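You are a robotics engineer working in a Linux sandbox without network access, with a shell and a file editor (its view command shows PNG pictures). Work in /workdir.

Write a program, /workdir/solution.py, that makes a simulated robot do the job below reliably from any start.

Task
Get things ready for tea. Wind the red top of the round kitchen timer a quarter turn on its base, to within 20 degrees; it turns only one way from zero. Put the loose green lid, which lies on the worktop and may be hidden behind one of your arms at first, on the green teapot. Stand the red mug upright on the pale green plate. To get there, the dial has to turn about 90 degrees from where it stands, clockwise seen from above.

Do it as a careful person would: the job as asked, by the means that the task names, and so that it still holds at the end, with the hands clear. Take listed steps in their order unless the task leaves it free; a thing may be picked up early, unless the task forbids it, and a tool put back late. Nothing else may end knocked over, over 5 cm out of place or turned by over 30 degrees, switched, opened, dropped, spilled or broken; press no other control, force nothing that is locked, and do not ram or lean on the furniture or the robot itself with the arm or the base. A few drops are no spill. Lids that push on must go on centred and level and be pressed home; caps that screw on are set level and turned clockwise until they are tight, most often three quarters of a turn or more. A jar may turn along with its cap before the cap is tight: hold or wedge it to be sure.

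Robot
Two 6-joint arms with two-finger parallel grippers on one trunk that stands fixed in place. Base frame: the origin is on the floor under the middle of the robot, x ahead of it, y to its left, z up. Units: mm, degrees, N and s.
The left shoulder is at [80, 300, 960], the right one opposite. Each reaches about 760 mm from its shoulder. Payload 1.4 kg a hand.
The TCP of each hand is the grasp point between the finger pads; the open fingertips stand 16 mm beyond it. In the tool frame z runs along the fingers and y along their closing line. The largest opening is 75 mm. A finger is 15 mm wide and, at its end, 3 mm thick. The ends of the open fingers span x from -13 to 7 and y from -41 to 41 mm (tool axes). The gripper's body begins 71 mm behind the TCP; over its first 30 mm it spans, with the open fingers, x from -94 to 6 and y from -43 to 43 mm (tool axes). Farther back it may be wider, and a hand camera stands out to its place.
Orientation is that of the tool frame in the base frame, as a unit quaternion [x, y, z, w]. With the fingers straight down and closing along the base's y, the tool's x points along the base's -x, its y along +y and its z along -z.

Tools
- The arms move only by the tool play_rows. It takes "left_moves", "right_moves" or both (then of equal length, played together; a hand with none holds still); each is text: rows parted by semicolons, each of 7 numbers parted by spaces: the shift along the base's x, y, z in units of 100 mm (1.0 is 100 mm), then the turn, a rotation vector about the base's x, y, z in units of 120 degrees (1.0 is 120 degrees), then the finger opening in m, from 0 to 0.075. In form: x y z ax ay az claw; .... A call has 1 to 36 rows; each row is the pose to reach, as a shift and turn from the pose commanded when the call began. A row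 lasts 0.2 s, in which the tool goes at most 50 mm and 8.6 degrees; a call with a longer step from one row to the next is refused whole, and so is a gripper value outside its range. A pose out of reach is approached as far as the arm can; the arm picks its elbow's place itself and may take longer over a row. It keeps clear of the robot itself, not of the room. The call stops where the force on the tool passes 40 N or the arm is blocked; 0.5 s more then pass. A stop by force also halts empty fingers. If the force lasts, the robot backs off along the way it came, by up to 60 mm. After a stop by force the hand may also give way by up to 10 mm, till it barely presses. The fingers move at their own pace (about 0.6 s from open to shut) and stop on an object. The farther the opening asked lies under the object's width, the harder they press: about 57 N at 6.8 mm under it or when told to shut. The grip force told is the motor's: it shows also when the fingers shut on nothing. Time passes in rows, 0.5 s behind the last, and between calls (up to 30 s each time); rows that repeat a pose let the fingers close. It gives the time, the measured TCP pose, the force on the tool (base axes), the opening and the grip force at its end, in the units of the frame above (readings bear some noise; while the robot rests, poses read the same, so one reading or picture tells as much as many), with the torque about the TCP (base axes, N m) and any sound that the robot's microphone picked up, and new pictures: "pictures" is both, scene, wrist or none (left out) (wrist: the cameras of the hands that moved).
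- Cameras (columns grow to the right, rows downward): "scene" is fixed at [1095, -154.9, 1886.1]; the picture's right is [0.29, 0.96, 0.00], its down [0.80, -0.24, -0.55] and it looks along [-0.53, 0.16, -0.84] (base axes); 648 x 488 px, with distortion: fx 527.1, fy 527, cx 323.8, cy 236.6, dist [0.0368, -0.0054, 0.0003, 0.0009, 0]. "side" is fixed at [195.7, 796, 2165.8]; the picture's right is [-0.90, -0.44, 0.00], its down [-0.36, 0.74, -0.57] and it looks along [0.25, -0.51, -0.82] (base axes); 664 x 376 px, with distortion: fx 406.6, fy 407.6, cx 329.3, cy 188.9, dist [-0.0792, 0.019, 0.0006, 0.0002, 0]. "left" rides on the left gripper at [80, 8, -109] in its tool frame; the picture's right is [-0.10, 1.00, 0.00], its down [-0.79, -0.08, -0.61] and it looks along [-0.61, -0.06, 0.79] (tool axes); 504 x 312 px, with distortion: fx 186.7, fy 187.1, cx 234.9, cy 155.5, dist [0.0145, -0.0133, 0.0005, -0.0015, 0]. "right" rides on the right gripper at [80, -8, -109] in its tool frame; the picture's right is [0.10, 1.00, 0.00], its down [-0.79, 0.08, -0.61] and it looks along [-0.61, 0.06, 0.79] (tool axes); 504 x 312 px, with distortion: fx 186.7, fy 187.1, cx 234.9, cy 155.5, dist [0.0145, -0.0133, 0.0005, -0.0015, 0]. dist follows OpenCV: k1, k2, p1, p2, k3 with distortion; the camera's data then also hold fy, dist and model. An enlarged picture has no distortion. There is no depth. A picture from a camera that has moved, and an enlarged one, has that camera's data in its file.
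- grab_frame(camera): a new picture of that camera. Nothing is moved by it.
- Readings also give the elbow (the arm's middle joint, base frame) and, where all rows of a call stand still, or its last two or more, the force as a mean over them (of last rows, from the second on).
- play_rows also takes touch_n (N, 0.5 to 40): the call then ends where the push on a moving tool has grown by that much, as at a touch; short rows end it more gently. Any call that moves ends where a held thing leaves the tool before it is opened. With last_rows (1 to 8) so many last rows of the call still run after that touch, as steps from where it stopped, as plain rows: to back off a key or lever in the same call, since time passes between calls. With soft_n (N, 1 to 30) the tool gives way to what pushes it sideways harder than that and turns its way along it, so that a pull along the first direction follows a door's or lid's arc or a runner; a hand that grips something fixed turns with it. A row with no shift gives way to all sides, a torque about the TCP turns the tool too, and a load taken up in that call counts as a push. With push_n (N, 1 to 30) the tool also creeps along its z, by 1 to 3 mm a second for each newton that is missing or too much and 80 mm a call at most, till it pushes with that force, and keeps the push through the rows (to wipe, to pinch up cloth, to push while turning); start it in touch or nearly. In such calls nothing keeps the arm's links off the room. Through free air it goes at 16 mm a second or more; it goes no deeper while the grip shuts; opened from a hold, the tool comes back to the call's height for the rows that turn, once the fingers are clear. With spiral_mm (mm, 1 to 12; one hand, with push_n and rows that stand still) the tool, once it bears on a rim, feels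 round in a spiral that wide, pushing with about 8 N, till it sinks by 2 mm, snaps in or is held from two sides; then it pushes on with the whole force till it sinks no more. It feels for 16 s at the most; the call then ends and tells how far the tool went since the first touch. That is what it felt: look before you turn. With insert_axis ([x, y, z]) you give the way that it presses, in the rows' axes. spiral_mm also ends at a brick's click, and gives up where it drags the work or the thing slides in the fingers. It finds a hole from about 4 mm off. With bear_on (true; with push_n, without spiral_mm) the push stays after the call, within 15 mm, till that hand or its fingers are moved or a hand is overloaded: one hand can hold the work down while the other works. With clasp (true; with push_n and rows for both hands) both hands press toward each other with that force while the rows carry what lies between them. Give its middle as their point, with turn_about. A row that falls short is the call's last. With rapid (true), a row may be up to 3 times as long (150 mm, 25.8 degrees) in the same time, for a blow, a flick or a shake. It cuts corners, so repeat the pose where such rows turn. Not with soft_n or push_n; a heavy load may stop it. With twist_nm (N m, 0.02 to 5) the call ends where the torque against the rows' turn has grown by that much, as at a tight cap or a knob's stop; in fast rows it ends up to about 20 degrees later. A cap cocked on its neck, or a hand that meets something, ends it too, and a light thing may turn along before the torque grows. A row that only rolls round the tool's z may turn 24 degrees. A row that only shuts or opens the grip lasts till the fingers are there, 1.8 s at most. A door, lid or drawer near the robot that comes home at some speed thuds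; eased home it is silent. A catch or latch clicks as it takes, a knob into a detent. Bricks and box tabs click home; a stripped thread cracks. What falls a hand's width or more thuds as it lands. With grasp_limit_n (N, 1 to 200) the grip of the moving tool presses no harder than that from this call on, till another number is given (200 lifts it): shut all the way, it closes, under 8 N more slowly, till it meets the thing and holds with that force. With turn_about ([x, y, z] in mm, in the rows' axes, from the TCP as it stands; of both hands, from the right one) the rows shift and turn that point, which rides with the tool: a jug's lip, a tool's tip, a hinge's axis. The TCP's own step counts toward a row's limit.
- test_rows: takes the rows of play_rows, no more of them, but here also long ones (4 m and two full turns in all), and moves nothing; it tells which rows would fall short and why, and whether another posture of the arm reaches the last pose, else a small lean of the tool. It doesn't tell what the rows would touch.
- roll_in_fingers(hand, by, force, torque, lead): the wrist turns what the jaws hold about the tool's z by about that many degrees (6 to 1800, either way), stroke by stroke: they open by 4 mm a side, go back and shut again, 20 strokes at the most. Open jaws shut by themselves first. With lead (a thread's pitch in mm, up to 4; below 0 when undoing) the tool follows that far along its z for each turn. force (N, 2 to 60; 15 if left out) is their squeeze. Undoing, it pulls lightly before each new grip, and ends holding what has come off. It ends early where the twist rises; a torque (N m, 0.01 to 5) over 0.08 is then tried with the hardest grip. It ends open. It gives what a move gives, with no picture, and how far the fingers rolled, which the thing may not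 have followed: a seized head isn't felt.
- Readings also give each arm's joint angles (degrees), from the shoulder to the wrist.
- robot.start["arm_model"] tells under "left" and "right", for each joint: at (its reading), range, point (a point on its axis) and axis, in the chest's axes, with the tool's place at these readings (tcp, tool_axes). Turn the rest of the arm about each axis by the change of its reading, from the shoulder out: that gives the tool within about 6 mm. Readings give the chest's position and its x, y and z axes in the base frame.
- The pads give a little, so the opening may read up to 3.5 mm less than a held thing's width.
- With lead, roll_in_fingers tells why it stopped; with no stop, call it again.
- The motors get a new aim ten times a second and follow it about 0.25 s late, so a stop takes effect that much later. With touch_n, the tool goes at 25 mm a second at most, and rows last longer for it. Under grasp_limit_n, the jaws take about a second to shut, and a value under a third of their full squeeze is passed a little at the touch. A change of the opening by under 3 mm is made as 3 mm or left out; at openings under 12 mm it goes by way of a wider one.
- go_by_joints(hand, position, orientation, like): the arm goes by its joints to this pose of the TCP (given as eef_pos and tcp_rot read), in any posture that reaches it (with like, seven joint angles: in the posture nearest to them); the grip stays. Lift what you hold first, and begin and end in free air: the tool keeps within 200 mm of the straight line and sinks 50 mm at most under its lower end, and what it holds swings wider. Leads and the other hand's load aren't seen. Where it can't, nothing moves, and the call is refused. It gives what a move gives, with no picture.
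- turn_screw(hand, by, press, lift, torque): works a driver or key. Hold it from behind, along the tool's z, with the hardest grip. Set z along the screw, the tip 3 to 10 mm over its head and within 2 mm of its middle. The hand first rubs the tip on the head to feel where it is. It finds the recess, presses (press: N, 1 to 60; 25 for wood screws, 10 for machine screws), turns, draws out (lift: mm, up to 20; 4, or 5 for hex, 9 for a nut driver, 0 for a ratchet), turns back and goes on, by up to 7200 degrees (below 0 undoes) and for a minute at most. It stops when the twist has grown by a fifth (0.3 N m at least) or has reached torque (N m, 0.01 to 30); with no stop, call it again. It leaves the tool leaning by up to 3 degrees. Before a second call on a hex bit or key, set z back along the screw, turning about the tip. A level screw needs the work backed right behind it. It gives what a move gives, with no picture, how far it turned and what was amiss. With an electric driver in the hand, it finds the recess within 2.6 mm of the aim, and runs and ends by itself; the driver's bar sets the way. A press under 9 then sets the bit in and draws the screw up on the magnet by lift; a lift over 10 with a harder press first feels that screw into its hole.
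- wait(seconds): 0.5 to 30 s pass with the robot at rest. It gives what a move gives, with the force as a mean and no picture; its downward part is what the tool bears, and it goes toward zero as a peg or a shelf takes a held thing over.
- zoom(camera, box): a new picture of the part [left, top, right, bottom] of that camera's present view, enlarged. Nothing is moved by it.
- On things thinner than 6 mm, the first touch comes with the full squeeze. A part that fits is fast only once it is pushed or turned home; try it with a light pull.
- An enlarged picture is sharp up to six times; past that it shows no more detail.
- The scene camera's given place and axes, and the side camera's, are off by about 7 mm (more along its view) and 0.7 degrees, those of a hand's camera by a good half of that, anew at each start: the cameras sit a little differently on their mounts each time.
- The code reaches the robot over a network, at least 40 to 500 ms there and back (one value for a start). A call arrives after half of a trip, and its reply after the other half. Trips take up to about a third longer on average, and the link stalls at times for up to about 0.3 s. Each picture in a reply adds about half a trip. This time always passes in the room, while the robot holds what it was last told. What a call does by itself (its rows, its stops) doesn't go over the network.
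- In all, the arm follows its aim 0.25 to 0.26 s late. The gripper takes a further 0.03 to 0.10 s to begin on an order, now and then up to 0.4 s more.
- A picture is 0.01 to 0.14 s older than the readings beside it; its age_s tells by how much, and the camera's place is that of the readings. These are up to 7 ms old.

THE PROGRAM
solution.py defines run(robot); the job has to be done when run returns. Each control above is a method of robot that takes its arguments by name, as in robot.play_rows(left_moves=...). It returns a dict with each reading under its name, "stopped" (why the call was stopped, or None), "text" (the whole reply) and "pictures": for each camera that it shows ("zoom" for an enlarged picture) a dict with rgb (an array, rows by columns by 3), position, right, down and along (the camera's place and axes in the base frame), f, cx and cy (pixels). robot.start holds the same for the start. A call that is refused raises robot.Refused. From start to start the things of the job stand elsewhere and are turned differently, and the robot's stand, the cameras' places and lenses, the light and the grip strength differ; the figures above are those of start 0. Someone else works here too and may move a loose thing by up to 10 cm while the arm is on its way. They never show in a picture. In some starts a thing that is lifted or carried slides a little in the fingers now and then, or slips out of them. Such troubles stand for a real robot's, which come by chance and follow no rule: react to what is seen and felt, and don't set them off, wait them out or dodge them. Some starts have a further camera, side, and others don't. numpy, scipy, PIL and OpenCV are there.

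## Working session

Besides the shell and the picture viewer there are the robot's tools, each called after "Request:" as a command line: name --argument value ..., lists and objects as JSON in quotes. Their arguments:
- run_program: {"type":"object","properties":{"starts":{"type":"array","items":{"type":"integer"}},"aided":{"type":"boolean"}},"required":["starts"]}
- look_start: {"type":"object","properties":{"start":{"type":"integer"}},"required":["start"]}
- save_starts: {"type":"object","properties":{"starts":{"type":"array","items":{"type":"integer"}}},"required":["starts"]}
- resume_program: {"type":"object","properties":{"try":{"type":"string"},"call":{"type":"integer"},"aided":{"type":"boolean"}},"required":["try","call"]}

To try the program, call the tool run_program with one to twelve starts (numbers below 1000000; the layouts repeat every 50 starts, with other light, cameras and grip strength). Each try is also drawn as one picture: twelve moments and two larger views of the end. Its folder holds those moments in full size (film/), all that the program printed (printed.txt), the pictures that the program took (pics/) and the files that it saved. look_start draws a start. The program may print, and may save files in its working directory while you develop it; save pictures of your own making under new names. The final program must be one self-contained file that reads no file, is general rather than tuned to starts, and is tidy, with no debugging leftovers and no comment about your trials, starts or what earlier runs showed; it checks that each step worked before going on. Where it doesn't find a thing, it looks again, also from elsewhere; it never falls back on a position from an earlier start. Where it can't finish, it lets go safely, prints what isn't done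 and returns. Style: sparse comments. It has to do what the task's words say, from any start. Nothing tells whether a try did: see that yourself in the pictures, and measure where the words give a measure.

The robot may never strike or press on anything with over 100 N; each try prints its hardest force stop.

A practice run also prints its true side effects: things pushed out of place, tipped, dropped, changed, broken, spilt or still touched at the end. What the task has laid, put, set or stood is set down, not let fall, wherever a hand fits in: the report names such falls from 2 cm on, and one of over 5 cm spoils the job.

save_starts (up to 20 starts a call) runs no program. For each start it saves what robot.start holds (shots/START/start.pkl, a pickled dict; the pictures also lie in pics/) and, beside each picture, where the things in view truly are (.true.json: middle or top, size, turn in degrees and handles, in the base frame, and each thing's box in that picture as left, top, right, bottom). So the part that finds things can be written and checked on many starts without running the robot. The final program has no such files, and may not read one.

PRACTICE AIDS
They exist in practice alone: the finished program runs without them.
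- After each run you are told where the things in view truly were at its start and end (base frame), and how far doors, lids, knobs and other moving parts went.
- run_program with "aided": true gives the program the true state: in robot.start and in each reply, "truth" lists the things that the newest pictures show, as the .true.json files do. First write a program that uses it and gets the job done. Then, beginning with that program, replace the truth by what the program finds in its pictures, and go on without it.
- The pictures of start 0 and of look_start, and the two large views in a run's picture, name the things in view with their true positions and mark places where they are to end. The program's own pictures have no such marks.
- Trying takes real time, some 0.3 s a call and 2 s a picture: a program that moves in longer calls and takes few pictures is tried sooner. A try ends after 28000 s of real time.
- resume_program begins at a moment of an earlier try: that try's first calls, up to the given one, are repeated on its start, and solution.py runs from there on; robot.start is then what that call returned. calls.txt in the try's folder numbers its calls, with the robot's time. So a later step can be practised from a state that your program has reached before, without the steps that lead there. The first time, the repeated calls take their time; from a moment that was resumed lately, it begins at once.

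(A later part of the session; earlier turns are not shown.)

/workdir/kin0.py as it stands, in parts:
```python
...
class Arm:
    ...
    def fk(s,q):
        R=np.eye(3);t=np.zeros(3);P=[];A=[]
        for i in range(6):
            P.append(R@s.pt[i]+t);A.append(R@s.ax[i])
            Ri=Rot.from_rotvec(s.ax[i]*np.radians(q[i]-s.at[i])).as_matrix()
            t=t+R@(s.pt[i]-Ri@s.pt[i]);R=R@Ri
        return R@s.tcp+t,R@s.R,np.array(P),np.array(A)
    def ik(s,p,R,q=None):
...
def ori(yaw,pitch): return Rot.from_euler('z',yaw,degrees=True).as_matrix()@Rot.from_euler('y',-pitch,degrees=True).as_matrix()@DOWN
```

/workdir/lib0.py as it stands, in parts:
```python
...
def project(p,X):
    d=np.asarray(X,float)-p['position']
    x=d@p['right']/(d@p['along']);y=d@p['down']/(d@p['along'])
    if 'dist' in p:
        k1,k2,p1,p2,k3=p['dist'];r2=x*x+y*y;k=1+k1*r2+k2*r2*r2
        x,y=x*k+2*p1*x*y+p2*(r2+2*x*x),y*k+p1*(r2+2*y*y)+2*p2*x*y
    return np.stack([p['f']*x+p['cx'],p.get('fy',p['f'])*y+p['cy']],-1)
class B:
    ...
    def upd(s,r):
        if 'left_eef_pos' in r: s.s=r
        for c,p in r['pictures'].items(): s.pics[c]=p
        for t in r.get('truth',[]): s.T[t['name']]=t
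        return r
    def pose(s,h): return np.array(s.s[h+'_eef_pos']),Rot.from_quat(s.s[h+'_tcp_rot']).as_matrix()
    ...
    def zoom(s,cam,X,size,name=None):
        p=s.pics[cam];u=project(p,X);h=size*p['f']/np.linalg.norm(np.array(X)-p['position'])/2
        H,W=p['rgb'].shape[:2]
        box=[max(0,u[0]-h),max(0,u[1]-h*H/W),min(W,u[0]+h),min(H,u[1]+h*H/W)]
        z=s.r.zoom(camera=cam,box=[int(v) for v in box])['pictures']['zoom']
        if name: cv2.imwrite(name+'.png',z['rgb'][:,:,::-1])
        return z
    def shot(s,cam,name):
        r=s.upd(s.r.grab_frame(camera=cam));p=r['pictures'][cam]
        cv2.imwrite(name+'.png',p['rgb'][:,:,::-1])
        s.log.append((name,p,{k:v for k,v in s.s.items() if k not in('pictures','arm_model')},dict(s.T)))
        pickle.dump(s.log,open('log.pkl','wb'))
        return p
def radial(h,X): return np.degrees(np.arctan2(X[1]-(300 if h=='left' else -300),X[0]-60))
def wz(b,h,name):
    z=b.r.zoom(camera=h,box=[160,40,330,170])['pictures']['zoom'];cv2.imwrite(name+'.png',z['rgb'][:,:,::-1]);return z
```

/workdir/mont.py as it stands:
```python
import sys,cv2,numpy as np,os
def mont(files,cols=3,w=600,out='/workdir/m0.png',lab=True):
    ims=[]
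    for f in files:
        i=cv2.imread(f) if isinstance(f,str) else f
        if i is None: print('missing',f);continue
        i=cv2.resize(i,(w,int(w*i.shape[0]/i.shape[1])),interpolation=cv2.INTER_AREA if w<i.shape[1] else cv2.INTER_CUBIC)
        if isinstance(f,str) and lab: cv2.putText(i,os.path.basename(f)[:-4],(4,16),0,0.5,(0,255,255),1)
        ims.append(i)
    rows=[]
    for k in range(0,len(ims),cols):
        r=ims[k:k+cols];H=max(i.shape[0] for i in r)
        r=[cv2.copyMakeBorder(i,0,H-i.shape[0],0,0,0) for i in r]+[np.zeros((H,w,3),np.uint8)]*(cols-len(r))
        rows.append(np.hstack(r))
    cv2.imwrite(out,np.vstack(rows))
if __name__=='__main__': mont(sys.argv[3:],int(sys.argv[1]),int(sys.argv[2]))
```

Request:
run_program --starts '[0]' --aided true

```text
start 0: the program ran to its end; ended at 177 s after 88 calls; force stops 0; side effects: none; picture: runs/009_start0/film.png
truly, at the start (base frame, mm): dial middle [573.0, 76.0, 948.0], turned to 0.0 degrees (shut 0.0, open 355.0); teapot lid middle [663.0, -386.0, 920.0], turned -42.0 degrees; teapot middle [596.0, -163.0, 959.0], turned -17.0 degrees; mug middle [669.0, 229.0, 947.0], turned -91.0 degrees; side plate middle [624.0, 443.0, 910.0], turned -79.0 degrees; kitchen timer middle [573.0, 76.0, 917.0], turned -14.0 degrees; sponge middle [825.0, -207.0, 914.0]
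truly, at the end (base frame, mm): dial middle [573.0, 76.0, 948.0], turned to 0.0 degrees (shut 0.0, open 355.0); teapot lid middle [663.0, -386.0, 920.0], turned -42.0 degrees; teapot middle [596.0, -163.0, 959.0], turned -17.0 degrees; mug middle [669.0, 229.0, 947.0], turned -91.0 degrees; side plate middle [624.0, 443.0, 910.0], turned -79.0 degrees; greasy plate middle [795.0, -570.0, 910.0], turned -90.0 degrees; kitchen timer middle [573.0, 76.0, 917.0], turned -14.0 degrees; sponge middle [825.0, -207.0, 914.0]; dish brush middle [910.0, -322.0, 917.0], turned -2.0 degrees; tumbler middle [845.0, -760.0, 946.0], turned -90.0 degrees
truly, parts that move: dial turns from 0 (shut) to 355 (open) degrees: 0 at the start, 0 to 0 on the way, 0 at the end
.08, 0.02] e [ 0.12  0.79  0.59 -1.16  0.3   0.14] tau [-0.01  1.11  0.96  0.42  0.   -0.  ]
down [ 559.7 -430.2  907.6] F [-0.02 -0.31  2.1 ] [0.02, 0.09, 0.04] e [ 0.12  0.79  0.26 -0.72  0.31  0.13] tau [ 0.16  1.07  0.85  0.36 -0.06  0.01]
down [ 561.  -430.6  905.1] F [-1.03 -0.06  3.6 ] [0.05, 0.04, 0.03] e [ 0.1   1.03  0.49 -0.77  0.21  0.12] tau [ 0.17  1.77  1.13  0.42 -0.06  0.01]
down [ 563.3 -431.2  904.7] F [-1.7   0.33  5.04] [0.06, 0.1, 0.02] e [ 0.1   1.45  0.65 -0.48  0.23  0.19] tau [ 0.06  2.47  1.49  0.53 -0.02  0.  ]
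down [ 565.5 -431.4  904.4] F [-4.63  1.18  5.89] [0.02, 0.08, 0.05] e [ 0.07  1.82  1.15 -0.79  0.24  0.11] tau [ 0.01  2.72  0.91  0.11 -0.01  0.  ]
down [ 567.8 -432.2  904. ] F [-4.24  0.91  6.8 ] [0.02, 0.09, 0.02] e [ 0.08  2.22  1.42 -0.68  0.21  0.09] tau [ 0.1   3.23  1.42  0.38 -0.04  0.01]
down [ 570.6 -432.9  903.4] F [-4.72  0.54  7.95] [0.03, 0.02, 0.06] e [0.08 2.63 1.35 0.12 0.25 0.13] tau [ 0.36  3.82  1.78  0.56 -0.12  0.03]
down [ 573.3 -433.9  902.9] F [-6.74  1.91  9.34] [0.01, 0.06, 0.05] e [0.11 2.95 1.7  0.22 0.22 0.12] tau [-0.08  4.42  1.67  0.43  0.02 -0.01]
side [ 574.4 -432.9  902.9] F [-7.27  0.56  8.18] [-0.01, 0.03, 0.06] e [0.53 2.85 1.72 0.48 0.28 0.4 ] tau [ 0.69  3.81  1.15  0.19 -0.24  0.06]
side [ 575.2 -431.8  902.9] F [-5.72 -0.1   8.66] [0.01, 0.01, 0.08] e [ 0.64  2.87  1.39  1.17 -0.67  0.5 ] tau [ 0.83  4.17  1.84  0.6  -0.32  0.08]
side [ 575.4 -431.2  903. ] F [-6.59 -0.85  8.17] [0.01, 0.04, 0.07] e [ 0.95  2.87  1.43  1.09 -1.18  0.84] tau [ 1.33  3.87  1.44  0.38 -0.51  0.13]
side [ 575.2 -431.7  903. ] F [-5.24  0.94  7.95] [-0.08, 0.03, -0.12] e [ 0.28  2.85  1.47  1.07 -1.84  0.36] tau [ 0.21  3.81  1.62  0.5  -0.14  0.03]
side [ 575.3 -433.2  902.7] F [-4.08  1.24  8.4 ] [-0.04, 0.0, -0.06] e [ 0.1   2.84  1.06  1.94 -1.21  0.05] tau [-0.1   4.12  2.13  0.8  -0.01  0.  ]
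side [ 574.8 -434.6  902.6] F [-5.51  2.07  7.89] [-0.03, 0.0, -0.06] e [-0.07  2.86  1.02  1.96 -0.53 -0.11] tau [-0.33  3.75  1.44  0.42  0.09 -0.02]
side [ 574.6 -435.5  902.6] F [-4.46  2.31  7.51] [0.01, 0.04, -0.08] e [-0.34  2.83  1.11  1.83  0.   -0.44] tau [-0.6   3.61  1.57  0.51  0.2  -0.05]
side [ 574.5 -436.   902.6] F [-3.99  2.53  7.43] [0.02, 0.06, -0.07] e [-0.75  2.85  1.03  1.96  0.23 -0.74] tau [-0.78  3.6   1.66  0.57  0.28 -0.07]
side [ 574.4 -436.7  902.6] F [-6.55  3.65  6.35] [-0.01, -0.02, -0.08] e [-0.93  2.82  1.08  1.9   1.16 -0.91] tau [-1.01  2.85  0.38 -0.13  0.39 -0.09]
```

```bash
cd /workdir/runs/009_start0; head -14 printed.txt
```

```text
plain [ 0.29  0.61 -1.19] [1.04 1.27 3.77] joint lag [0.15 0.55 0.46 0.49 0.27 0.22] [0.17 0.34 0.44 0.55 0.2  0.12]
slow [-0.65  0.38 -0.03] [1.08 1.03 4.09] joint lag [0.17 0.5  0.43 0.43 0.3  0.24] [0.1  0.3  0.24 0.3  0.11 0.08]
lag [-0.06  0.48 -0.7 ] [1.02 0.58 1.75] joint lag [ 0.01  0.08  0.03  0.01 -0.04 -0.07] [0.1  0.23 0.35 0.42 0.16 0.14]
dither [-0.2   0.56 -1.01] [0.6  0.53 0.98] joint lag [ 0.04 -0.01 -0.03  0.07  0.02 -0.02] [0.1  0.16 0.23 0.25 0.16 0.13]
down [ 560.  -430.2  925.9] F [-1.   -0.13  2.24] [0.09, 0.08, 0.03] e [ 0.05  0.64  0.6  -1.01  0.09  0.03] tau [ 0.2   1.1   0.64  0.19 -0.07  0.02]
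down [ 560.4 -429.9  920.7] F [-0.29 -0.59  2.81] [0.03, 0.06, 0.04] e [ 0.05  0.66  0.77 -1.21  0.24  0.09] tau [ 0.34  1.42  1.09  0.44 -0.12  0.03]
down [ 559.8 -430.3  914.7] F [ 0.31 -0.07  2.16] [-0.01, 0.08, 0.02] e [ 0.12  0.79  0.59 -1.16  0.3   0.14] tau [-0.01  1.11  0.96  0.42  0.   -0.  ]
down [ 559.7 -430.2  907.6] F [-0.02 -0.31  2.1 ] [0.02, 0.09, 0.04] e [ 0.12  0.79  0.26 -0.72  0.31  0.13] tau [ 0.16  1.07  0.85  0.36 -0.06  0.01]
down [ 561.  -430.6  905.1] F [-1.03 -0.06  3.6 ] [0.05, 0.04, 0.03] e [ 0.1   1.03  0.49 -0.77  0.21  0.12] tau [ 0.17  1.77  1.13  0.42 -0.06  0.01]
down [ 563.3 -431.2  904.7] F [-1.7   0.33  5.04] [0.06, 0.1, 0.02] e [ 0.1   1.45  0.65 -0.48  0.23  0.19] tau [ 0.06  2.47  1.49  0.53 -0.02  0.  ]
down [ 565.5 -431.4  904.4] F [-4.63  1.18  5.89] [0.02, 0.08, 0.05] e [ 0.07  1.82  1.15 -0.79  0.24  0.11] tau [ 0.01  2.72  0.91  0.11 -0.01  0.  ]
down [ 567.8 -432.2  904. ] F [-4.24  0.91  6.8 ] [0.02, 0.09, 0.02] e [ 0.08  2.22  1.42 -0.68  0.21  0.09] tau [ 0.1   3.23  1.42  0.38 -0.04  0.01]
down [ 570.6 -432.9  903.4] F [-4.72  0.54  7.95] [0.03, 0.02, 0.06] e [0.08 2.63 1.35 0.12 0.25 0.13] tau [ 0.36  3.82  1.78  0.56 -0.12  0.03]
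down [ 573.3 -433.9  902.9] F [-6.74  1.91  9.34] [0.01, 0.06, 0.05] e [0.11 2.95 1.7  0.22 0.22 0.12] tau [-0.08  4.42  1.67  0.43  0.02 -0.01]
```

```bash
cd /workdir; cat > lib1.py <<'E'
np.set_printoptions(precision=2,suppress=True,linewidth=200)
LAG=np.array([.17,.52,.45,.45,.3,.24]);KP=np.array([80,80,80,10,10,10.])
class H:
    def __init__(s,b,h):
        s.b=b;s.h=h;s.a=a=Arm(b.r.start['arm_model'][h],np.array(b.r.start['chest position']));u,_,v=np.linalg.svd(a.R);a.R=u@v
        s.C=list(b.pose(h));s.w=.075
    def q(s): return s.a.ik(*s.b.pose(s.h),np.array(s.b.s[s.h+'_joint angles'])[[0,1,3,4,5,6]])[0]
    def play(s,poses,**k):
        C=s.C
        rows=';'.join(' '.join(f'{v:.6f}' for v in [*((p-C[0])/100),*(np.degrees(Rot.from_matrix(R@C[1].T).as_rotvec())/120),s.w]) for p,R in poses)
        r=s.b.upd(s.b.r.play_rows(**{s.h+'_moves':rows},**k));C[:]=poses[-1]
        if r['stopped']: print(r['stopped']);C[:]=s.b.pose(s.h)
        for k in r:
            if 'reach' in k or 'sound' in k or 'heard' in k: print(k,r[k]);
        return r
    def line(s,p,R,n=None):
        C=s.C;d=Rot.from_matrix(R@C[1].T).as_rotvec()
        n=n or int(max(1,np.ceil(np.linalg.norm(p-C[0])/30),np.ceil(np.degrees(np.linalg.norm(d))/6)))
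        return [(C[0]+(p-C[0])*i/n,Rot.from_rotvec(d*i/n).as_matrix()@C[1]) for i in range(1,n+1)]
    def go(s,p,R,n=None,dither=False,**k):
        p=np.array(p,float);poses=s.line(p,R,n)
        if dither:
            qt=s.a.ik(p,R,s.q())[0];L=np.array([.2,.7,-.6,.55,.35,.35])
            poses+=[s.a.fk(qt+L*m*(-1)**j)[:2] for j,m in enumerate([1.8,1.55,1.3,1.05,.8,.55,0])]
        return s.play(poses,**k)
    def loaded(s,q,F,T=np.zeros(3)):
        p,R,P,A=s.a.fk(q)
        return q+np.degrees((np.cross(A,p-P)/1000@F+A@T)/KP)
E
cat > exp5.py <<'E'
def run(robot):
    b=B(robot);h='left';L=H(b,h)
    L.go(L.C[0]+[-30,0,90],L.C[1]);L.go([400,300,1090],ori(0,50))
    def rep(t):
        r=b.s;p,R=b.pose(h)
        print(t,b.T['dial']['now'],*[b.T['kitchen timer'][k] for k in ['centre','yaw','tilt']],'|',p,'pitch %.1f'%np.degrees(np.arccos(-R[2,2])),r['left_force'],r['left_torque'],r['left_finger_force'])
    for trial,(push,grip) in enumerate([(3,15),(6,15),(9,20),(6,50)]):
        c=np.array(b.T['dial']['centre']);y0=radial(h,c);yaw=y0+25;R=ori(yaw,50)
        c=c+[0,6,0]
        L.go(c+[0,0,40],R);L.go(c+[0,0,-3],R,5,dither=True)
        L.w=0;L.play([tuple(L.C)],grasp_limit_n=grip,pictures='scene');rep(f'shut {push} {grip}')
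        p,R=b.pose(h);q=L.q()
        Q=[q]
        for i in range(1,21): Q.append(L.a.ik(p,Rot.from_euler('z',-2.5*i,degrees=True).as_matrix()@R,Q[-1])[0])
        Q=np.array(Q);S=np.clip(np.gradient(Q,axis=0)/.1,-1,1);F=np.array([0,0,-push])
        L.play([L.a.fk(L.loaded(q,F*i/6))[:2] for i in range(1,7)],pictures='scene');rep('pushed')
        wz(b,h,f'lz{trial}b')
        for k in range(4):
            L.play([L.a.fk(L.loaded(Q[i],F,np.array([0,0,-.05]))+LAG*S[i])[:2] for i in range(5*k+1,5*k+6)],pictures='scene');rep('turned')
        wz(b,h,f'lz{trial}c')
        L.play([L.a.fk(L.loaded(Q[-1],F*i/4))[:2] for i in range(3,-1,-1)],pictures='scene');rep('eased')
        L.w=.075;L.play([tuple(L.C)]);L.go(L.C[0]+[0,0,45],L.C[1],pictures='scene');rep('let go')
E
cat kin0.py lib0.py lib1.py exp5.py > solution.py
```

```text
(no output)
```

Request:
run_program --starts '[0]' --aided true

```text
start 0: the program ran to its end; ended at 90 s after 54 calls; force stops 0; side effects: none; picture: runs/010_start0/film.png
truly, at the start (base frame, mm): dial middle [573.0, 76.0, 948.0], turned to 0.0 degrees (shut 0.0, open 355.0); teapot lid middle [663.0, -386.0, 920.0], turned -42.0 degrees; teapot middle [596.0, -163.0, 959.0], turned -17.0 degrees; mug middle [669.0, 229.0, 947.0], turned -91.0 degrees; side plate middle [624.0, 443.0, 910.0], turned -79.0 degrees; kitchen timer middle [573.0, 76.0, 917.0], turned -14.0 degrees; sponge middle [825.0, -207.0, 914.0]
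truly, at the end (base frame, mm): dial middle [575.0, 70.0, 948.0], turned to 175.0 degrees (shut 0.0, open 355.0); teapot lid middle [663.0, -386.0, 920.0], turned -42.0 degrees; teapot middle [596.0, -163.0, 959.0], turned -17.0 degrees; mug middle [669.0, 229.0, 947.0], turned -91.0 degrees; side plate middle [624.0, 443.0, 910.0], turned -79.0 degrees; kitchen timer middle [575.0, 70.0, 917.0], turned -33.0 degrees; sponge middle [825.0, -207.0, 914.0]; spray rocker middle [897.0, 216.0, 1151.0], turned to 0.0 degrees (shut 12.0, open 0.0); coupe glass middle [884.0, 271.0, 837.0], turned -90.0 degrees; spray head middle [913.0, 204.0, 1139.0], slid to -0.0 (shut 0.0, open 150.0); cut glass carafe middle [944.0, -77.0, 994.0], turned -82.0 degrees; jam spoon middle [874.0, 317.0, 764.0], turned -169.0 degrees
truly, parts that move: dial turns from 0 (shut) to 355 (open) degrees: 0 at the start, 0 to 175.6 on the way, 175 at the end; spray rocker turns from 12 (shut) to 0 (open) degrees: 0 at the start, 0 to 0 on the way, 0 at the end; spray head slides from 0 (shut) to 150 (open) mm: -0 at the start, -0 to -0 on the way, -0 at the end
 [3.2, -3.3, 6.5] [-0.09, -0.02, 0.1] 13.3
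turned 61.9 [575.0, 75.0, 917.0] -24.0 0 | [576.5  82.9 942.3] pitch 49.6 [1.1, -0.6, 4.5] [-0.17, -0.05, 0.13] 13.1
turned 73.8 [575.0, 74.0, 918.0] -24.0 1 | [576.8  82.7 943.1] pitch 49.8 [-4.5, 1.1, 4.1] [-0.21, -0.06, 0.14] 13.7
turned 85.2 [576.0, 74.0, 918.0] -25.0 2 | [577.2  82.1 944.4] pitch 50.5 [-3.8, 1.0, 4.5] [-0.13, -0.02, 0.12] 12.7
eased 85.6 [575.0, 74.0, 918.0] -25.0 2 | [577.6  82.3 946.6] pitch 50.7 [6.3, -2.3, 1.8] [-0.03, 0.14, 0.1] 13.1
let go 85.3 [575.0, 73.0, 917.0] -25.0 0 | [572.9  81.7 976.8] pitch 49.2 [7.0, -2.2, 0.0] [-0.05, -0.07, -0.02] 0.2
shut 9 20 84.6 [575.0, 73.0, 917.0] -26.0 0 | [576.1  79.6 947.6] pitch 50.4 [-3.6, 2.1, 0.5] [-0.05, -0.08, 0.0] 16.3
pushed 84.4 [575.0, 73.0, 917.0] -26.0 0 | [575.   80.7 945.6] pitch 50.2 [3.1, -2.0, 11.0] [0.03, 0.02, 0.01] 16.0
turned 96.4 [575.0, 73.0, 917.0] -26.0 0 | [575.7  81.6 944.8] pitch 50.1 [3.1, -1.8, 10.0] [-0.14, -0.08, 0.12] 16.5
turned 108.9 [575.0, 73.0, 917.0] -26.0 0 | [576.2  82.1 944.6] pitch 50.0 [0.0, -0.3, 8.9] [0.03, -0.06, 0.15] 16.8
turned 121.0 [575.0, 73.0, 917.0] -26.0 0 | [576.2  81.6 944.9] pitch 50.1 [-1.6, 1.0, 8.1] [-0.12, 0.01, 0.1] 16.7
turned 133.7 [575.0, 73.0, 917.0] -26.0 0 | [577.1  81.9 945.8] pitch 50.5 [-2.9, -0.4, 6.7] [-0.13, 0.02, 0.12] 15.8
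eased 134.2 [574.0, 73.0, 917.0] -26.0 0 | [576.3  79.6 948.4] pitch 50.6 [-5.8, 2.6, -0.7] [-0.1, -0.11, -0.04] 16.2
let go 133.9 [574.0, 73.0, 917.0] -26.0 0 | [575.8  80.3 980.6] pitch 49.5 [-0.4, 0.1, -2.0] [-0.03, -0.07, 0.08] 0.1
shut 6 50 133.2 [573.0, 74.0, 917.0] -26.0 0 | [573.4  80.  944.4] pitch 49.9 [-4.1, 2.3, 0.3] [-0.03, -0.1, 0.0] 45.2
pushed 133.0 [573.0, 74.0, 917.0] -26.0 0 | [572.4  80.5 942.8] pitch 49.8 [-2.2, 3.1, 3.6] [0.1, 0.01, -0.04] 45.2
turned 142.3 [574.0, 73.0, 917.0] -29.0 0 | [573.5  81.2 942.7] pitch 50.1 [0.0, 0.3, 3.4] [-0.17, 0.1, 0.11] 45.3
turned 151.5 [575.0, 72.0, 918.0] -31.0 1 | [574.7  80.6 943.2] pitch 50.0 [-0.2, 0.1, 5.6] [-0.17, 0.01, 0.09] 45.4
turned 164.4 [575.0, 72.0, 918.0] -32.0 2 | [575.3  81.3 944. ] pitch 50.3 [-1.9, 0.7, 5.0] [-0.18, 0.04, 0.15] 45.2
turned 175.6 [575.0, 71.0, 918.0] -33.0 3 | [575.6  80.3 945.7] pitch 50.5 [-3.7, 1.3, 4.8] [-0.18, 0.0, 0.15] 45.0
eased 175.4 [575.0, 71.0, 919.0] -33.0 3 | [575.7  78.8 947.2] pitch 50.9 [-3.1, 2.2, 0.3] [-0.15, -0.05, 0.04] 45.6
let go 175.0 [575.0, 70.0, 917.0] -33.0 0 | [572.7  80.8 976.8] pitch 49.0 [-2.3, 0.6, -1.7] [-0.03, -0.07, 0.05] 0.0
```

```bash
cd /workdir/runs/010_start0; head -16 printed.txt
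```

```text
shut 3 15 -0.0 [573.0, 77.0, 917.0] -14.0 0 | [573.7  82.8 946.3] pitch 50.2 [0.0, 0.4, -0.4] [-0.03, -0.04, -0.03] 9.0
pushed 0.1 [573.0, 77.0, 917.0] -14.0 0 | [573.9  84.3 945.7] pitch 50.1 [2.6, -0.7, 5.0] [0.01, 0.08, -0.01] 9.3
turned 7.9 [575.0, 76.0, 917.0] -18.0 0 | [575.4  83.5 945.6] pitch 50.4 [4.0, -2.3, 3.3] [-0.07, 0.05, 0.09] 15.6
turned 17.5 [576.0, 75.0, 918.0] -21.0 1 | [576.1  82.1 946. ] pitch 50.8 [-2.4, 0.7, 1.8] [-0.12, -0.1, 0.09] 16.0
turned 30.2 [575.0, 75.0, 918.0] -21.0 2 | [576.3  83.  947. ] pitch 50.9 [-3.3, 2.6, 0.9] [-0.14, -0.04, 0.08] 15.9
turned 41.1 [575.0, 74.0, 919.0] -22.0 3 | [576.4  82.5 948.5] pitch 50.9 [-8.4, 1.3, 1.5] [-0.12, -0.03, 0.13] 15.5
eased 41.1 [575.0, 74.0, 919.0] -22.0 3 | [576.3  82.2 949.6] pitch 51.0 [-6.7, 1.9, 0.4] [-0.03, -0.11, 0.07] 16.4
let go 40.7 [575.0, 74.0, 917.0] -22.0 0 | [573.2  83.6 980.9] pitch 49.0 [-2.4, -0.1, -3.5] [0.0, -0.07, 0.04] 0.0
shut 6 15 40.0 [575.0, 75.0, 917.0] -22.0 0 | [575.7  80.9 944.3] pitch 50.0 [-1.1, 0.2, 0.0] [-0.03, -0.03, 0.0] 14.1
pushed 39.8 [574.0, 75.0, 917.0] -22.0 0 | [574.2  80.7 942.8] pitch 49.5 [-1.7, 2.3, 4.4] [-0.05, -0.08, -0.07] 14.0
turned 51.1 [575.0, 75.0, 917.0] -22.0 0 | [575.5  82.9 942.2] pitch 49.8 [3.2, -3.3, 6.5] [-0.09, -0.02, 0.1] 13.3
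turned 61.9 [575.0, 75.0, 917.0] -24.0 0 | [576.5  82.9 942.3] pitch 49.6 [1.1, -0.6, 4.5] [-0.17, -0.05, 0.13] 13.1
turned 73.8 [575.0, 74.0, 918.0] -24.0 1 | [576.8  82.7 943.1] pitch 49.8 [-4.5, 1.1, 4.1] [-0.21, -0.06, 0.14] 13.7
turned 85.2 [576.0, 74.0, 918.0] -25.0 2 | [577.2  82.1 944.4] pitch 50.5 [-3.8, 1.0, 4.5] [-0.13, -0.02, 0.12] 12.7
eased 85.6 [575.0, 74.0, 918.0] -25.0 2 | [577.6  82.3 946.6] pitch 50.7 [6.3, -2.3, 1.8] [-0.03, 0.14, 0.1] 13.1
let go 85.3 [575.0, 73.0, 917.0] -25.0 0 | [572.9  81.7 976.8] pitch 49.2 [7.0, -2.2, 0.0] [-0.05, -0.07, -0.02] 0.2
```

```bash
cd /workdir; cat >> lib1.py <<'E'
def snap(b,cam,X,size,name):
    p=b.shot(cam,name+'_full');z=b.zoom(cam,X,size,name)
    b.log.append((name,z,{k:v for k,v in b.s.items() if k not in('pictures','arm_model')},dict(b.T)));pickle.dump(b.log,open('log.pkl','wb'))
def zbox(b,cam,box,name):
    z=b.r.zoom(camera=cam,box=box)['pictures']['zoom'];cv2.imwrite(name+'.png',z['rgb'][:,:,::-1])
    b.log.append((name,z,{k:v for k,v in b.s.items() if k not in('pictures','arm_model')},dict(b.T)));pickle.dump(b.log,open('log.pkl','wb'))
def uv(yaw): return np.array([np.cos(np.radians(yaw)),np.sin(np.radians(yaw)),0])
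E
cat > exp6.py <<'E'
def run(robot):
    b=B(robot);L=H(b,'left');Rr=H(b,'right')
    for n,sz in [('dial',130),('teapot lid',160),('teapot',340),('mug',220),('side plate',300)]:
        for cam in ['scene','side']: snap(b,cam,b.T[n]['centre'],sz,f'{cam}_{n.replace(" ","")}')
    for A in (L,Rr):
        zbox(b,A.h,[150,100,320,205],A.h+'_fing')
        A.go(A.C[0]+[-30,0,90],A.C[1]);A.go([400,A.C[0][1],1090],ori(0,50))
        zbox(b,A.h,[150,100,320,205],A.h+'_fing2')
    c=np.array(b.T['dial']['centre']);y=radial('left',c)
    L.go(c-uv(y)*50+[0,0,60],ori(y,50));L.go(c-uv(y)*50+[0,0,-5],ori(y,50));snap(b,'left',c-[0,0,18],170,'w_timer')
    L.go(c-uv(y)*50+[0,0,90],ori(y,50))
    c=np.array(b.T['mug']['centre'])+[0,19,0];y=radial('left',c)
    L.go(c-uv(y)*90+[0,0,90],ori(y,50));snap(b,'left',c,230,'w_mug0');L.go(c-uv(y)*90+[0,0,0],ori(y,50));snap(b,'left',c,230,'w_mug')
    L.go(c-uv(y)*90+[0,0,90],ori(y,50))
    c=np.array(b.T['side plate']['centre']);y=radial('left',c)
    L.go(c-uv(y)*120+[0,0,120],ori(y,50));snap(b,'left',c,280,'w_plate0');L.go(c-uv(y)*130+[0,0,10],ori(y,50));snap(b,'left',c,280,'w_plate')
    L.go([400,300,1090],ori(0,50))
    c=np.array(b.T['teapot']['centre'])
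    Rr.go([560,-330,1090],ori(50,50));snap(b,'right',c,330,'w_pot0');Rr.go([530,-290,970],ori(50,50));snap(b,'right',c,330,'w_pot')
    Rr.go([530,-330,1050],ori(0,50))
    c=np.array(b.T['teapot lid']['handles'][0]);y=radial('right',c);R=ori(y,50)
    Rr.go(c+[0,0,50],R);snap(b,'right',c-[0,0,20],150,'w_lid0')
    Rr.go(c+[0,2,-10],R,6,dither=True);snap(b,'right',c-[0,0,20],150,'w_lid1')
    Rr.w=0;r=Rr.play([tuple(Rr.C)],grasp_limit_n=30);print(r['right_gripper_width'],r['right_finger_force']);zbox(b,'right',[150,75,320,180],'w_lid2')
    Rr.go(c+[0,0,40],R,4);zbox(b,'right',[150,75,320,180],'w_lid3');b.shot('right','w_lid3f');print(b.T['teapot lid'],b.pose('right')[0])
    Rr.go(c+[0,0,150],R,4);
    c=np.array([599,-164,1085.]);y=radial('right',c);R=ori(y,50)
    Rr.go(c,R);zbox(b,'right',[130,30,340,160],'w_lid4');b.shot('right','w_lid4f');print(b.T['teapot lid'],b.pose('right')[0])
    for k in range(7):
        c[2]-=8;r=Rr.go(c,R,2,pictures='wrist');print(b.T['teapot lid'],b.pose('right')[0],r['right_force'])
    zbox(b,'right',[130,30,340,160],'w_lid5');snap(b,'scene',c,200,'s_lid5')
    Rr.w=.075;Rr.play([tuple(Rr.C)]);Rr.go(c+[-20,0,50],R,pictures='wrist');print(b.T['teapot lid']);snap(b,'right',c,200,'w_lid6')
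E
cat kin0.py lib0.py lib1.py exp6.py > solution.py
```

```text
(no output)
```

Request:
run_program --starts '[0]' --aided true

```text
start 0: the program ran to its end; ended at 70 s after 83 calls; force stops 0; side effects: none; picture: runs/011_start0/film.png
truly, at the start (base frame, mm): dial middle [573.0, 76.0, 948.0], turned to 0.0 degrees (shut 0.0, open 355.0); teapot lid middle [663.0, -386.0, 920.0], turned -42.0 degrees; teapot middle [596.0, -163.0, 959.0], turned -17.0 degrees; mug middle [669.0, 229.0, 947.0], turned -91.0 degrees; side plate middle [624.0, 443.0, 910.0], turned -79.0 degrees; kitchen timer middle [573.0, 76.0, 917.0], turned -14.0 degrees; sponge middle [825.0, -207.0, 914.0]
truly, at the end (base frame, mm): dial middle [573.0, 76.0, 948.0], turned to 0.0 degrees (shut 0.0, open 355.0); teapot lid middle [601.0, -161.0, 1029.0], turned -21.0 degrees; teapot middle [596.0, -162.0, 959.0], turned -17.0 degrees; mug middle [669.0, 229.0, 947.0], turned -91.0 degrees; side plate middle [624.0, 443.0, 910.0], turned -79.0 degrees; kitchen timer middle [573.0, 76.0, 917.0], turned -14.0 degrees; sponge middle [825.0, -207.0, 914.0]; cut glass carafe middle [944.0, -77.0, 994.0], turned -82.0 degrees; dish brush middle [910.0, -322.0, 917.0], turned -2.0 degrees
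truly, parts that move: dial turns from 0 (shut) to 355 (open) degrees: 0 at the start, 0 to 0 on the way, 0 at the end; spray rocker turns from 12 (shut) to 0 (open) degrees: 0 at the start, 0 to 0 on the way, 0 at the end; spray head slides from 0 (shut) to 150 (open) mm: -0 at the start, -0 to -0 on the way, -0 at the end; strainer knob slides from 0 (shut) to 4 (open) mm: 0 at the start, 0 to 0 on the way, 0 at the end
right hand out of reach, approached as far as the arm can row 9 (row 9: the arm can't take that pose from this posture; short by 4.0 mm and 1.0 degrees)
19.1 27.6
{'name': 'teapot lid', 'centre': [659.0, -387.0, 951.0], 'size': [86.0, 86.0, 40.0], 'yaw': -43.0, 'tilt': 3, 'foot_top_z': [929.0, 974.0], 'handles': [[659.0, -387.0, 967.0]]} [ 657.1 -383.9  962.3]
right hand out of reach, approached as far as the arm can row 4 (row 4: the arm is stretched; short by 25.0 mm and 0.0 degrees)
{'name': 'teapot lid', 'centre': [598.0, -163.0, 1036.0], 'size': [86.0, 86.0, 40.0], 'yaw': -21.0, 'tilt': 2, 'foot_top_z': [1013.0, 1058.0], 'handles': [[598.0, -162.0, 1051.0]]} [ 596.4 -164.4 1046.4]
{'name': 'teapot lid', 'centre': [597.0, -163.0, 1031.0], 'size': [86.0, 86.0, 40.0], 'yaw': -21.0, 'tilt': 2, 'foot_top_z': [1009.0, 1054.0], 'handles': [[597.0, -163.0, 1047.0]]} [ 595.6 -165.4 1041.4] [8.6, 1.9, 2.1]
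{'name': 'teapot lid', 'centre': [597.0, -165.0, 1029.0], 'size': [86.0, 86.0, 40.0], 'yaw': -21.0, 'tilt': 2, 'foot_top_z': [1007.0, 1051.0], 'handles': [[597.0, -164.0, 1045.0]]} [ 595.2 -166.4 1039. ] [6.4, 1.3, 3.2]
{'name': 'teapot lid', 'centre': [598.0, -164.0, 1029.0], 'size': [86.0, 86.0, 40.0], 'yaw': -21.0, 'tilt': 1, 'foot_top_z': [1008.0, 1050.0], 'handles': [[598.0, -164.0, 1045.0]]} [ 596.2 -165.4 1038.4] [6.5, 1.4, 5.6]
{'name': 'teapot lid', 'centre': [601.0, -164.0, 1029.0], 'size': [86.0, 86.0, 40.0], 'yaw': -21.0, 'tilt': 0, 'foot_top_z': [1009.0, 1049.0], 'handles': [[600.0, -164.0, 1045.0]]} [ 598.5 -165.1 1037.9] [7.0, 1.6, 4.2]
{'name': 'teapot lid', 'centre': [602.0, -163.0, 1029.0], 'size': [86.0, 86.0, 40.0], 'yaw': -21.0, 'tilt': 0, 'foot_top_z': [1009.0, 1049.0], 'handles': [[602.0, -163.0, 1045.0]]} [ 600.3 -164.4 1037.1] [3.9, 0.8, 6.4]
{'name': 'teapot lid', 'centre': [602.0, -163.0, 1029.0], 'size': [86.0, 86.0, 40.0], 'yaw': -21.0, 'tilt': 0, 'foot_top_z': [1009.0, 1049.0], 'handles': [[602.0, -163.0, 1045.0]]} [ 600.5 -164.4 1036.4] [0.0, 0.9, 6.4]
{'name': 'teapot lid', 'centre': [603.0, -163.0, 1029.0], 'size': [86.0, 86.0, 40.0], 'yaw': -21.0, 'tilt': 0, 'foot_top_z': [1009.0, 1049.0], 'handles': [[603.0, -163.0, 1045.0]]} [ 601.2 -164.1 1036.3] [-0.2, 0.8, 7.6]
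{'name': 'teapot lid', 'centre': [601.0, -161.0, 1029.0], 'size': [86.0, 86.0, 40.0], 'yaw': -21.0, 'tilt': 0, 'foot_top_z': [1009.0, 1049.0], 'handles': [[601.0, -161.0, 1045.0]]}
```

```bash
cd /workdir/runs/011_start0; python3 ../../mont.py 4 480 left_fing.png right_fing.png left_fing2.png w_timer.png w_mug0.png w_mug.png w_plate0.png w_plate.png w_pot0.png w_pot.png w_lid0.png w_lid1.png w_lid2.png w_lid3.png w_lid4.png w_lid5.png w_lid6.png w_lid4f.png s_lid5.png
```

```text
(no output)
```

View /workdir/m0.png

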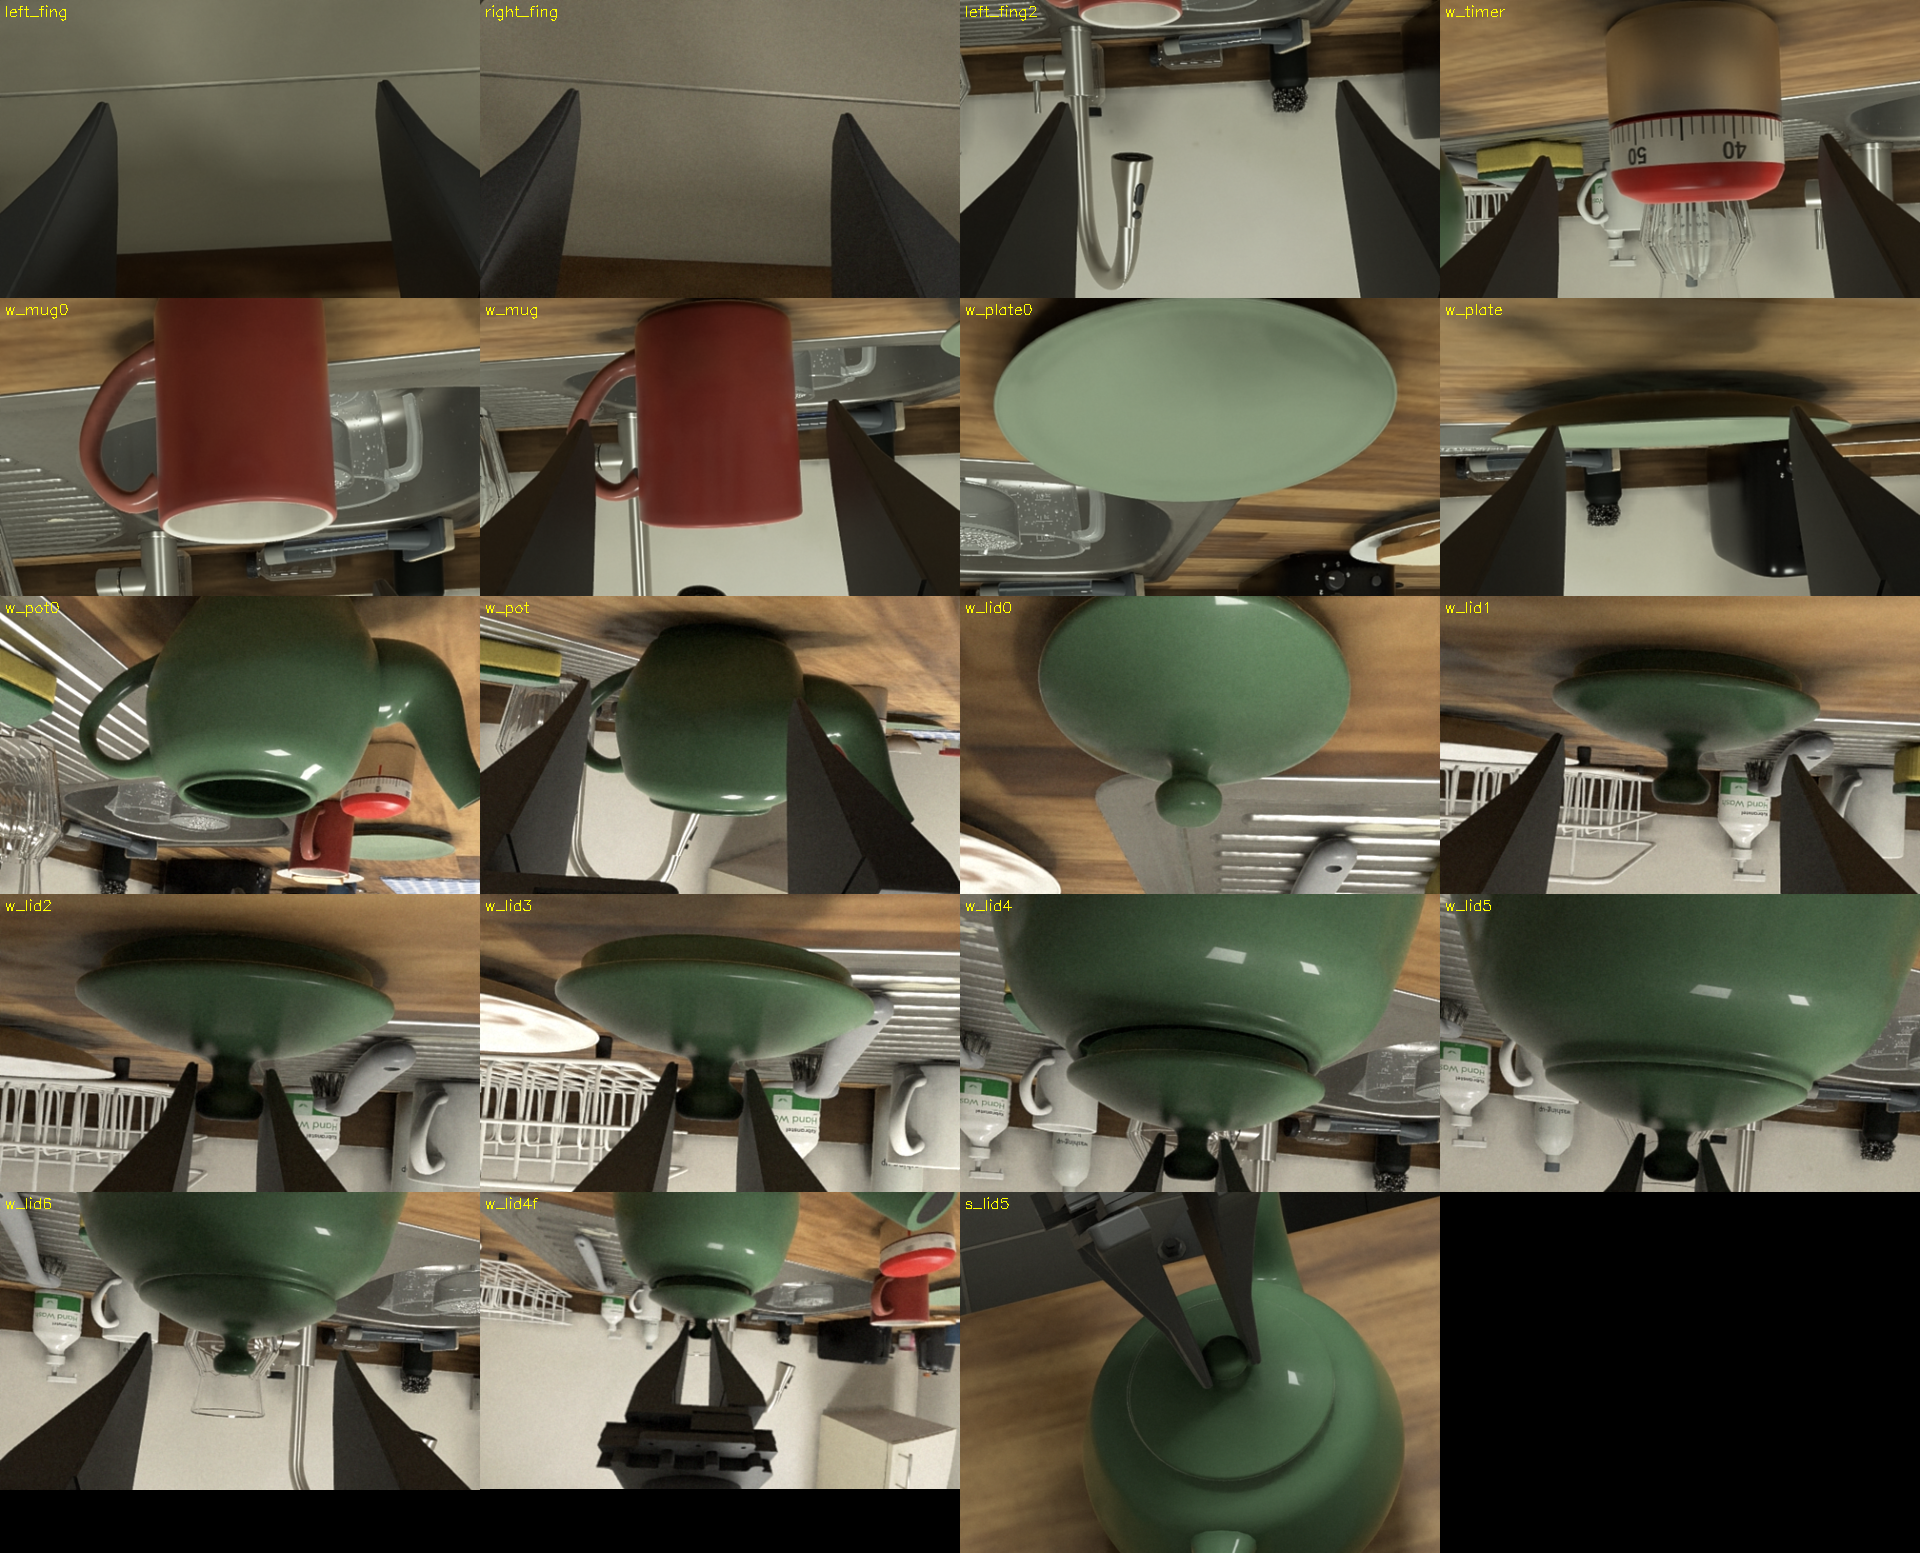

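```bash
cd /workdir; cat > data.py <<'E'
import pickle,json,numpy as np
def uv(yaw): return np.array([np.cos(np.radians(yaw)),np.sin(np.radians(yaw)),0])
def places(T):
    o={}
    for k,n,off in [('timer','kitchen timer',0),('lid','teapot lid',0),('pot','teapot',3),('mug','mug',-19),('plate','side plate',0)]:
        if n in T:
            t=T[n];c=np.array(t['centre'])+off*uv(t['yaw']);c[2]=t['foot_top_z'][0];o[k]=(c,t['yaw'])
    return o
def load(s):
    d=pickle.load(open(f'/workdir/shots/{s}/start.pkl','rb'));T={}
    for c in d['pictures']:
        for t in json.load(open(f'/workdir/shots/{s}/pics/000_{c}.true.json'))['things']: T[t['name']]=t
    return d,T
E
cat > t3.py <<'E'
from data import *;from lib0 import project;import cv2
np.set_printoptions(precision=2,suppress=True,linewidth=200)
S={}
for s in range(40):
    d,T=load(s);P=places(T)
    for cam in ['scene','side']:
        p=d['pictures'][cam];im=cv2.blur(p['rgb'].astype(np.float32),(3,3));L=np.log(im+6)
        def samp(n,X):
            u=project(p,X).round().astype(int).reshape(-1,2);ok=(u[:,0]>=0)&(u[:,0]<im.shape[1])&(u[:,1]>=0)&(u[:,1]<im.shape[0])
            if ok.sum()==0:return
            l=L[u[ok,1],u[ok,0]];S.setdefault(n,[]).append(np.median(np.c_[l[:,0]-l[:,1],l[:,2]-l[:,1],np.exp(l[:,1])],0))
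        samp('dial',P['timer'][0]+[0,0,60]);samp('lid',P['lid'][0]+[0,0,18]);samp('plate',P['plate'][0]+np.array([50*uv(a) for a in range(0,360,30)])+[0,0,10])
        for n,r,z in [('mug',39,35),('pot',70,70)]:
            v=p['position']-P[n][0];v[2]=0;v/=np.linalg.norm(v);samp(n,P[n][0]+v*r+[0,0,z])
        samp('wood',np.array([[x,y,900] for x in range(500,700,20) for y in range(-500,500,30)]))
        samp('steel',np.array([[x,y,900] for x in range(800,1000,20) for y in range(-300,0,30)]))
        if 'sponge' in T: samp('sponge',np.array(T['sponge']['centre'])+[0,0,15])
for n,v in S.items(): print(n,*[np.percentile(np.array(v)[:,i],[2,10,50,90,98]) for i in range(3)])
for s in range(0,40,3):
    d,T=load(s);o=[]
    for h in ['left','right']:
        from scipy.spatial.transform import Rotation as Rot
        R=Rot.from_quat(d[h+'_tcp_rot']).as_matrix();p=d['pictures'][h]
        o+=[R.T@(p['position']-d[h+'_eef_pos']),R.T@p['along'],p['f'],p['cx'],p['cy']]
    print(s,*o,d['pictures']['scene']['f'],d['pictures']['side']['position'])
E
python3 t3.py
```

```text
dial [0.3  0.42 0.98 1.22 1.31] [-0.25 -0.2  -0.11 -0.05 -0.01] [ 52.95  58.43  80.11 143.9  178.44]
lid [-0.32 -0.28 -0.23 -0.16 -0.13] [-0.42 -0.38 -0.32 -0.25 -0.19] [ 44.76  67.92 101.94 129.78 134.85]
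plate [-0.13 -0.11 -0.07 -0.02  0.  ] [-0.25 -0.23 -0.19 -0.14 -0.09] [124.48 144.14 164.14 194.92 202.7 ]
mug [0.01 0.23 0.82 0.95 1.06] [-0.54 -0.47 -0.31 -0.17 -0.03] [ 21.78  26.21  38.83  88.67 145.3 ]
pot [-0.27 -0.24 -0.18  0.06  0.16] [-0.53 -0.47 -0.4  -0.3  -0.18] [ 41.86  47.82  66.72  99.71 120.11]
wood [0.04 0.19 0.23 0.29 0.31] [-0.47 -0.41 -0.37 -0.3  -0.2 ] [ 97.37 100.01 116.97 134.3  141.46]
steel [-0.01 -0.    0.03  0.09  0.1 ] [-0.19 -0.17 -0.12 -0.06 -0.02] [ 80.05  89.91 108.44 160.89 178.25]
sponge [-0.5  -0.46 -0.35 -0.31 -0.29] [-0.44 -0.42 -0.36 -0.27 -0.25] [ 92.64  98.38 112.39 121.92 131.73]
0 [  80.61    7.06 -109.18] [-0.61 -0.06  0.79] 186.7 234.9 155.5 [  79.62   -7.8  -110.45] [-0.61  0.06  0.79] 186.7 234.9 155.5 527.1 [ 195.7  796.  2165.8]
3 [  81.38    7.65 -109.11] [-0.61 -0.06  0.79] 186.7 234.9 155.5 [  80.16   -8.07 -111.08] [-0.61  0.06  0.79] 186.7 234.9 155.5 409.8 [ 966.7  557.3 1822.4]
6 [  79.21    8.17 -109.14] [-0.61 -0.06  0.79] 186.7 234.9 155.5 [  80.24   -7.6  -110.7 ] [-0.61  0.06  0.79] 186.7 234.9 155.5 585.9 [ 776.7 -684.3 1716.3]
9 [  80.34    8.24 -109.24] [-0.61 -0.06  0.79] 186.7 234.9 155.5 [  80.32   -7.86 -110.07] [-0.61  0.06  0.79] 186.7 234.9 155.5 574.4 [ 775.1 -747.2 1661.4]
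12 [  79.4     7.25 -108.94] [-0.61 -0.06  0.79] 186.7 234.9 155.5 [  80.07   -7.66 -110.52] [-0.61  0.06  0.79] 186.7 234.9 155.5 417.1 [1056.6 -233.8 1883.1]
15 [  81.1     8.05 -108.95] [-0.61 -0.06  0.79] 186.7 234.9 155.5 [  77.62   -8.09 -107.15] [-0.61  0.06  0.79] 186.7 234.9 155.5 399.9 [ 902.5  551.9 1859.9]
18 [  79.18    7.15 -109.12] [-0.61 -0.06  0.79] 186.7 234.9 155.5 [  80.01   -7.52 -110.48] [-0.61  0.06  0.79] 186.7 234.9 155.5 555.8 [1112.1 -542.1 1596.2]
21 [  80.12    8.96 -109.08] [-0.61 -0.06  0.79] 186.7 234.9 155.5 [  80.62   -8.04 -110.43] [-0.61  0.06  0.79] 186.7 234.9 155.5 447.3 [ 320.3  840.3 1695.2]
24 [  80.84    8.01 -109.21] [-0.61 -0.06  0.79] 186.7 234.9 155.5 [  80.     -7.78 -110.41] [-0.61  0.06  0.79] 186.7 234.9 155.5 496.7 [ 639.3  711.  1906.7]
27 [  80.4     8.92 -109.08] [-0.61 -0.06  0.79] 186.7 234.9 155.5 [  80.1    -8.06 -110.63] [-0.61  0.06  0.79] 186.7 234.9 155.5 563.6 [1148.6 -410.9 1762.4]
30 [  79.71    7.26 -109.17] [-0.61 -0.06  0.79] 186.7 234.9 155.5 [  79.93   -7.72 -110.24] [-0.61  0.06  0.79] 186.7 234.9 155.5 403.1 [  38.  -946.3 1871.8]
33 [  80.61    8.48 -108.95] [-0.61 -0.06  0.79] 186.7 234.9 155.5 [  80.12   -7.92 -110.01] [-0.61  0.06  0.79] 186.7 234.9 155.5 549.3 [ 279.6  762.5 1692.8]
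36 [  80.72    8.12 -109.03] [-0.61 -0.06  0.79] 186.7 234.9 155.5 [  80.52   -8.1  -110.04] [-0.61  0.06  0.79] 186.7 234.9 155.5 558.6 [ 218.5  564.8 1884.1]
39 [  79.16    7.56 -109.21] [-0.61 -0.06  0.79] 186.7 234.9 155.5 [  80.39   -7.59 -110.45] [-0.61  0.06  0.79] 186.7 234.9 155.5 545.7 [ 119.   544.3 1934.9]
```

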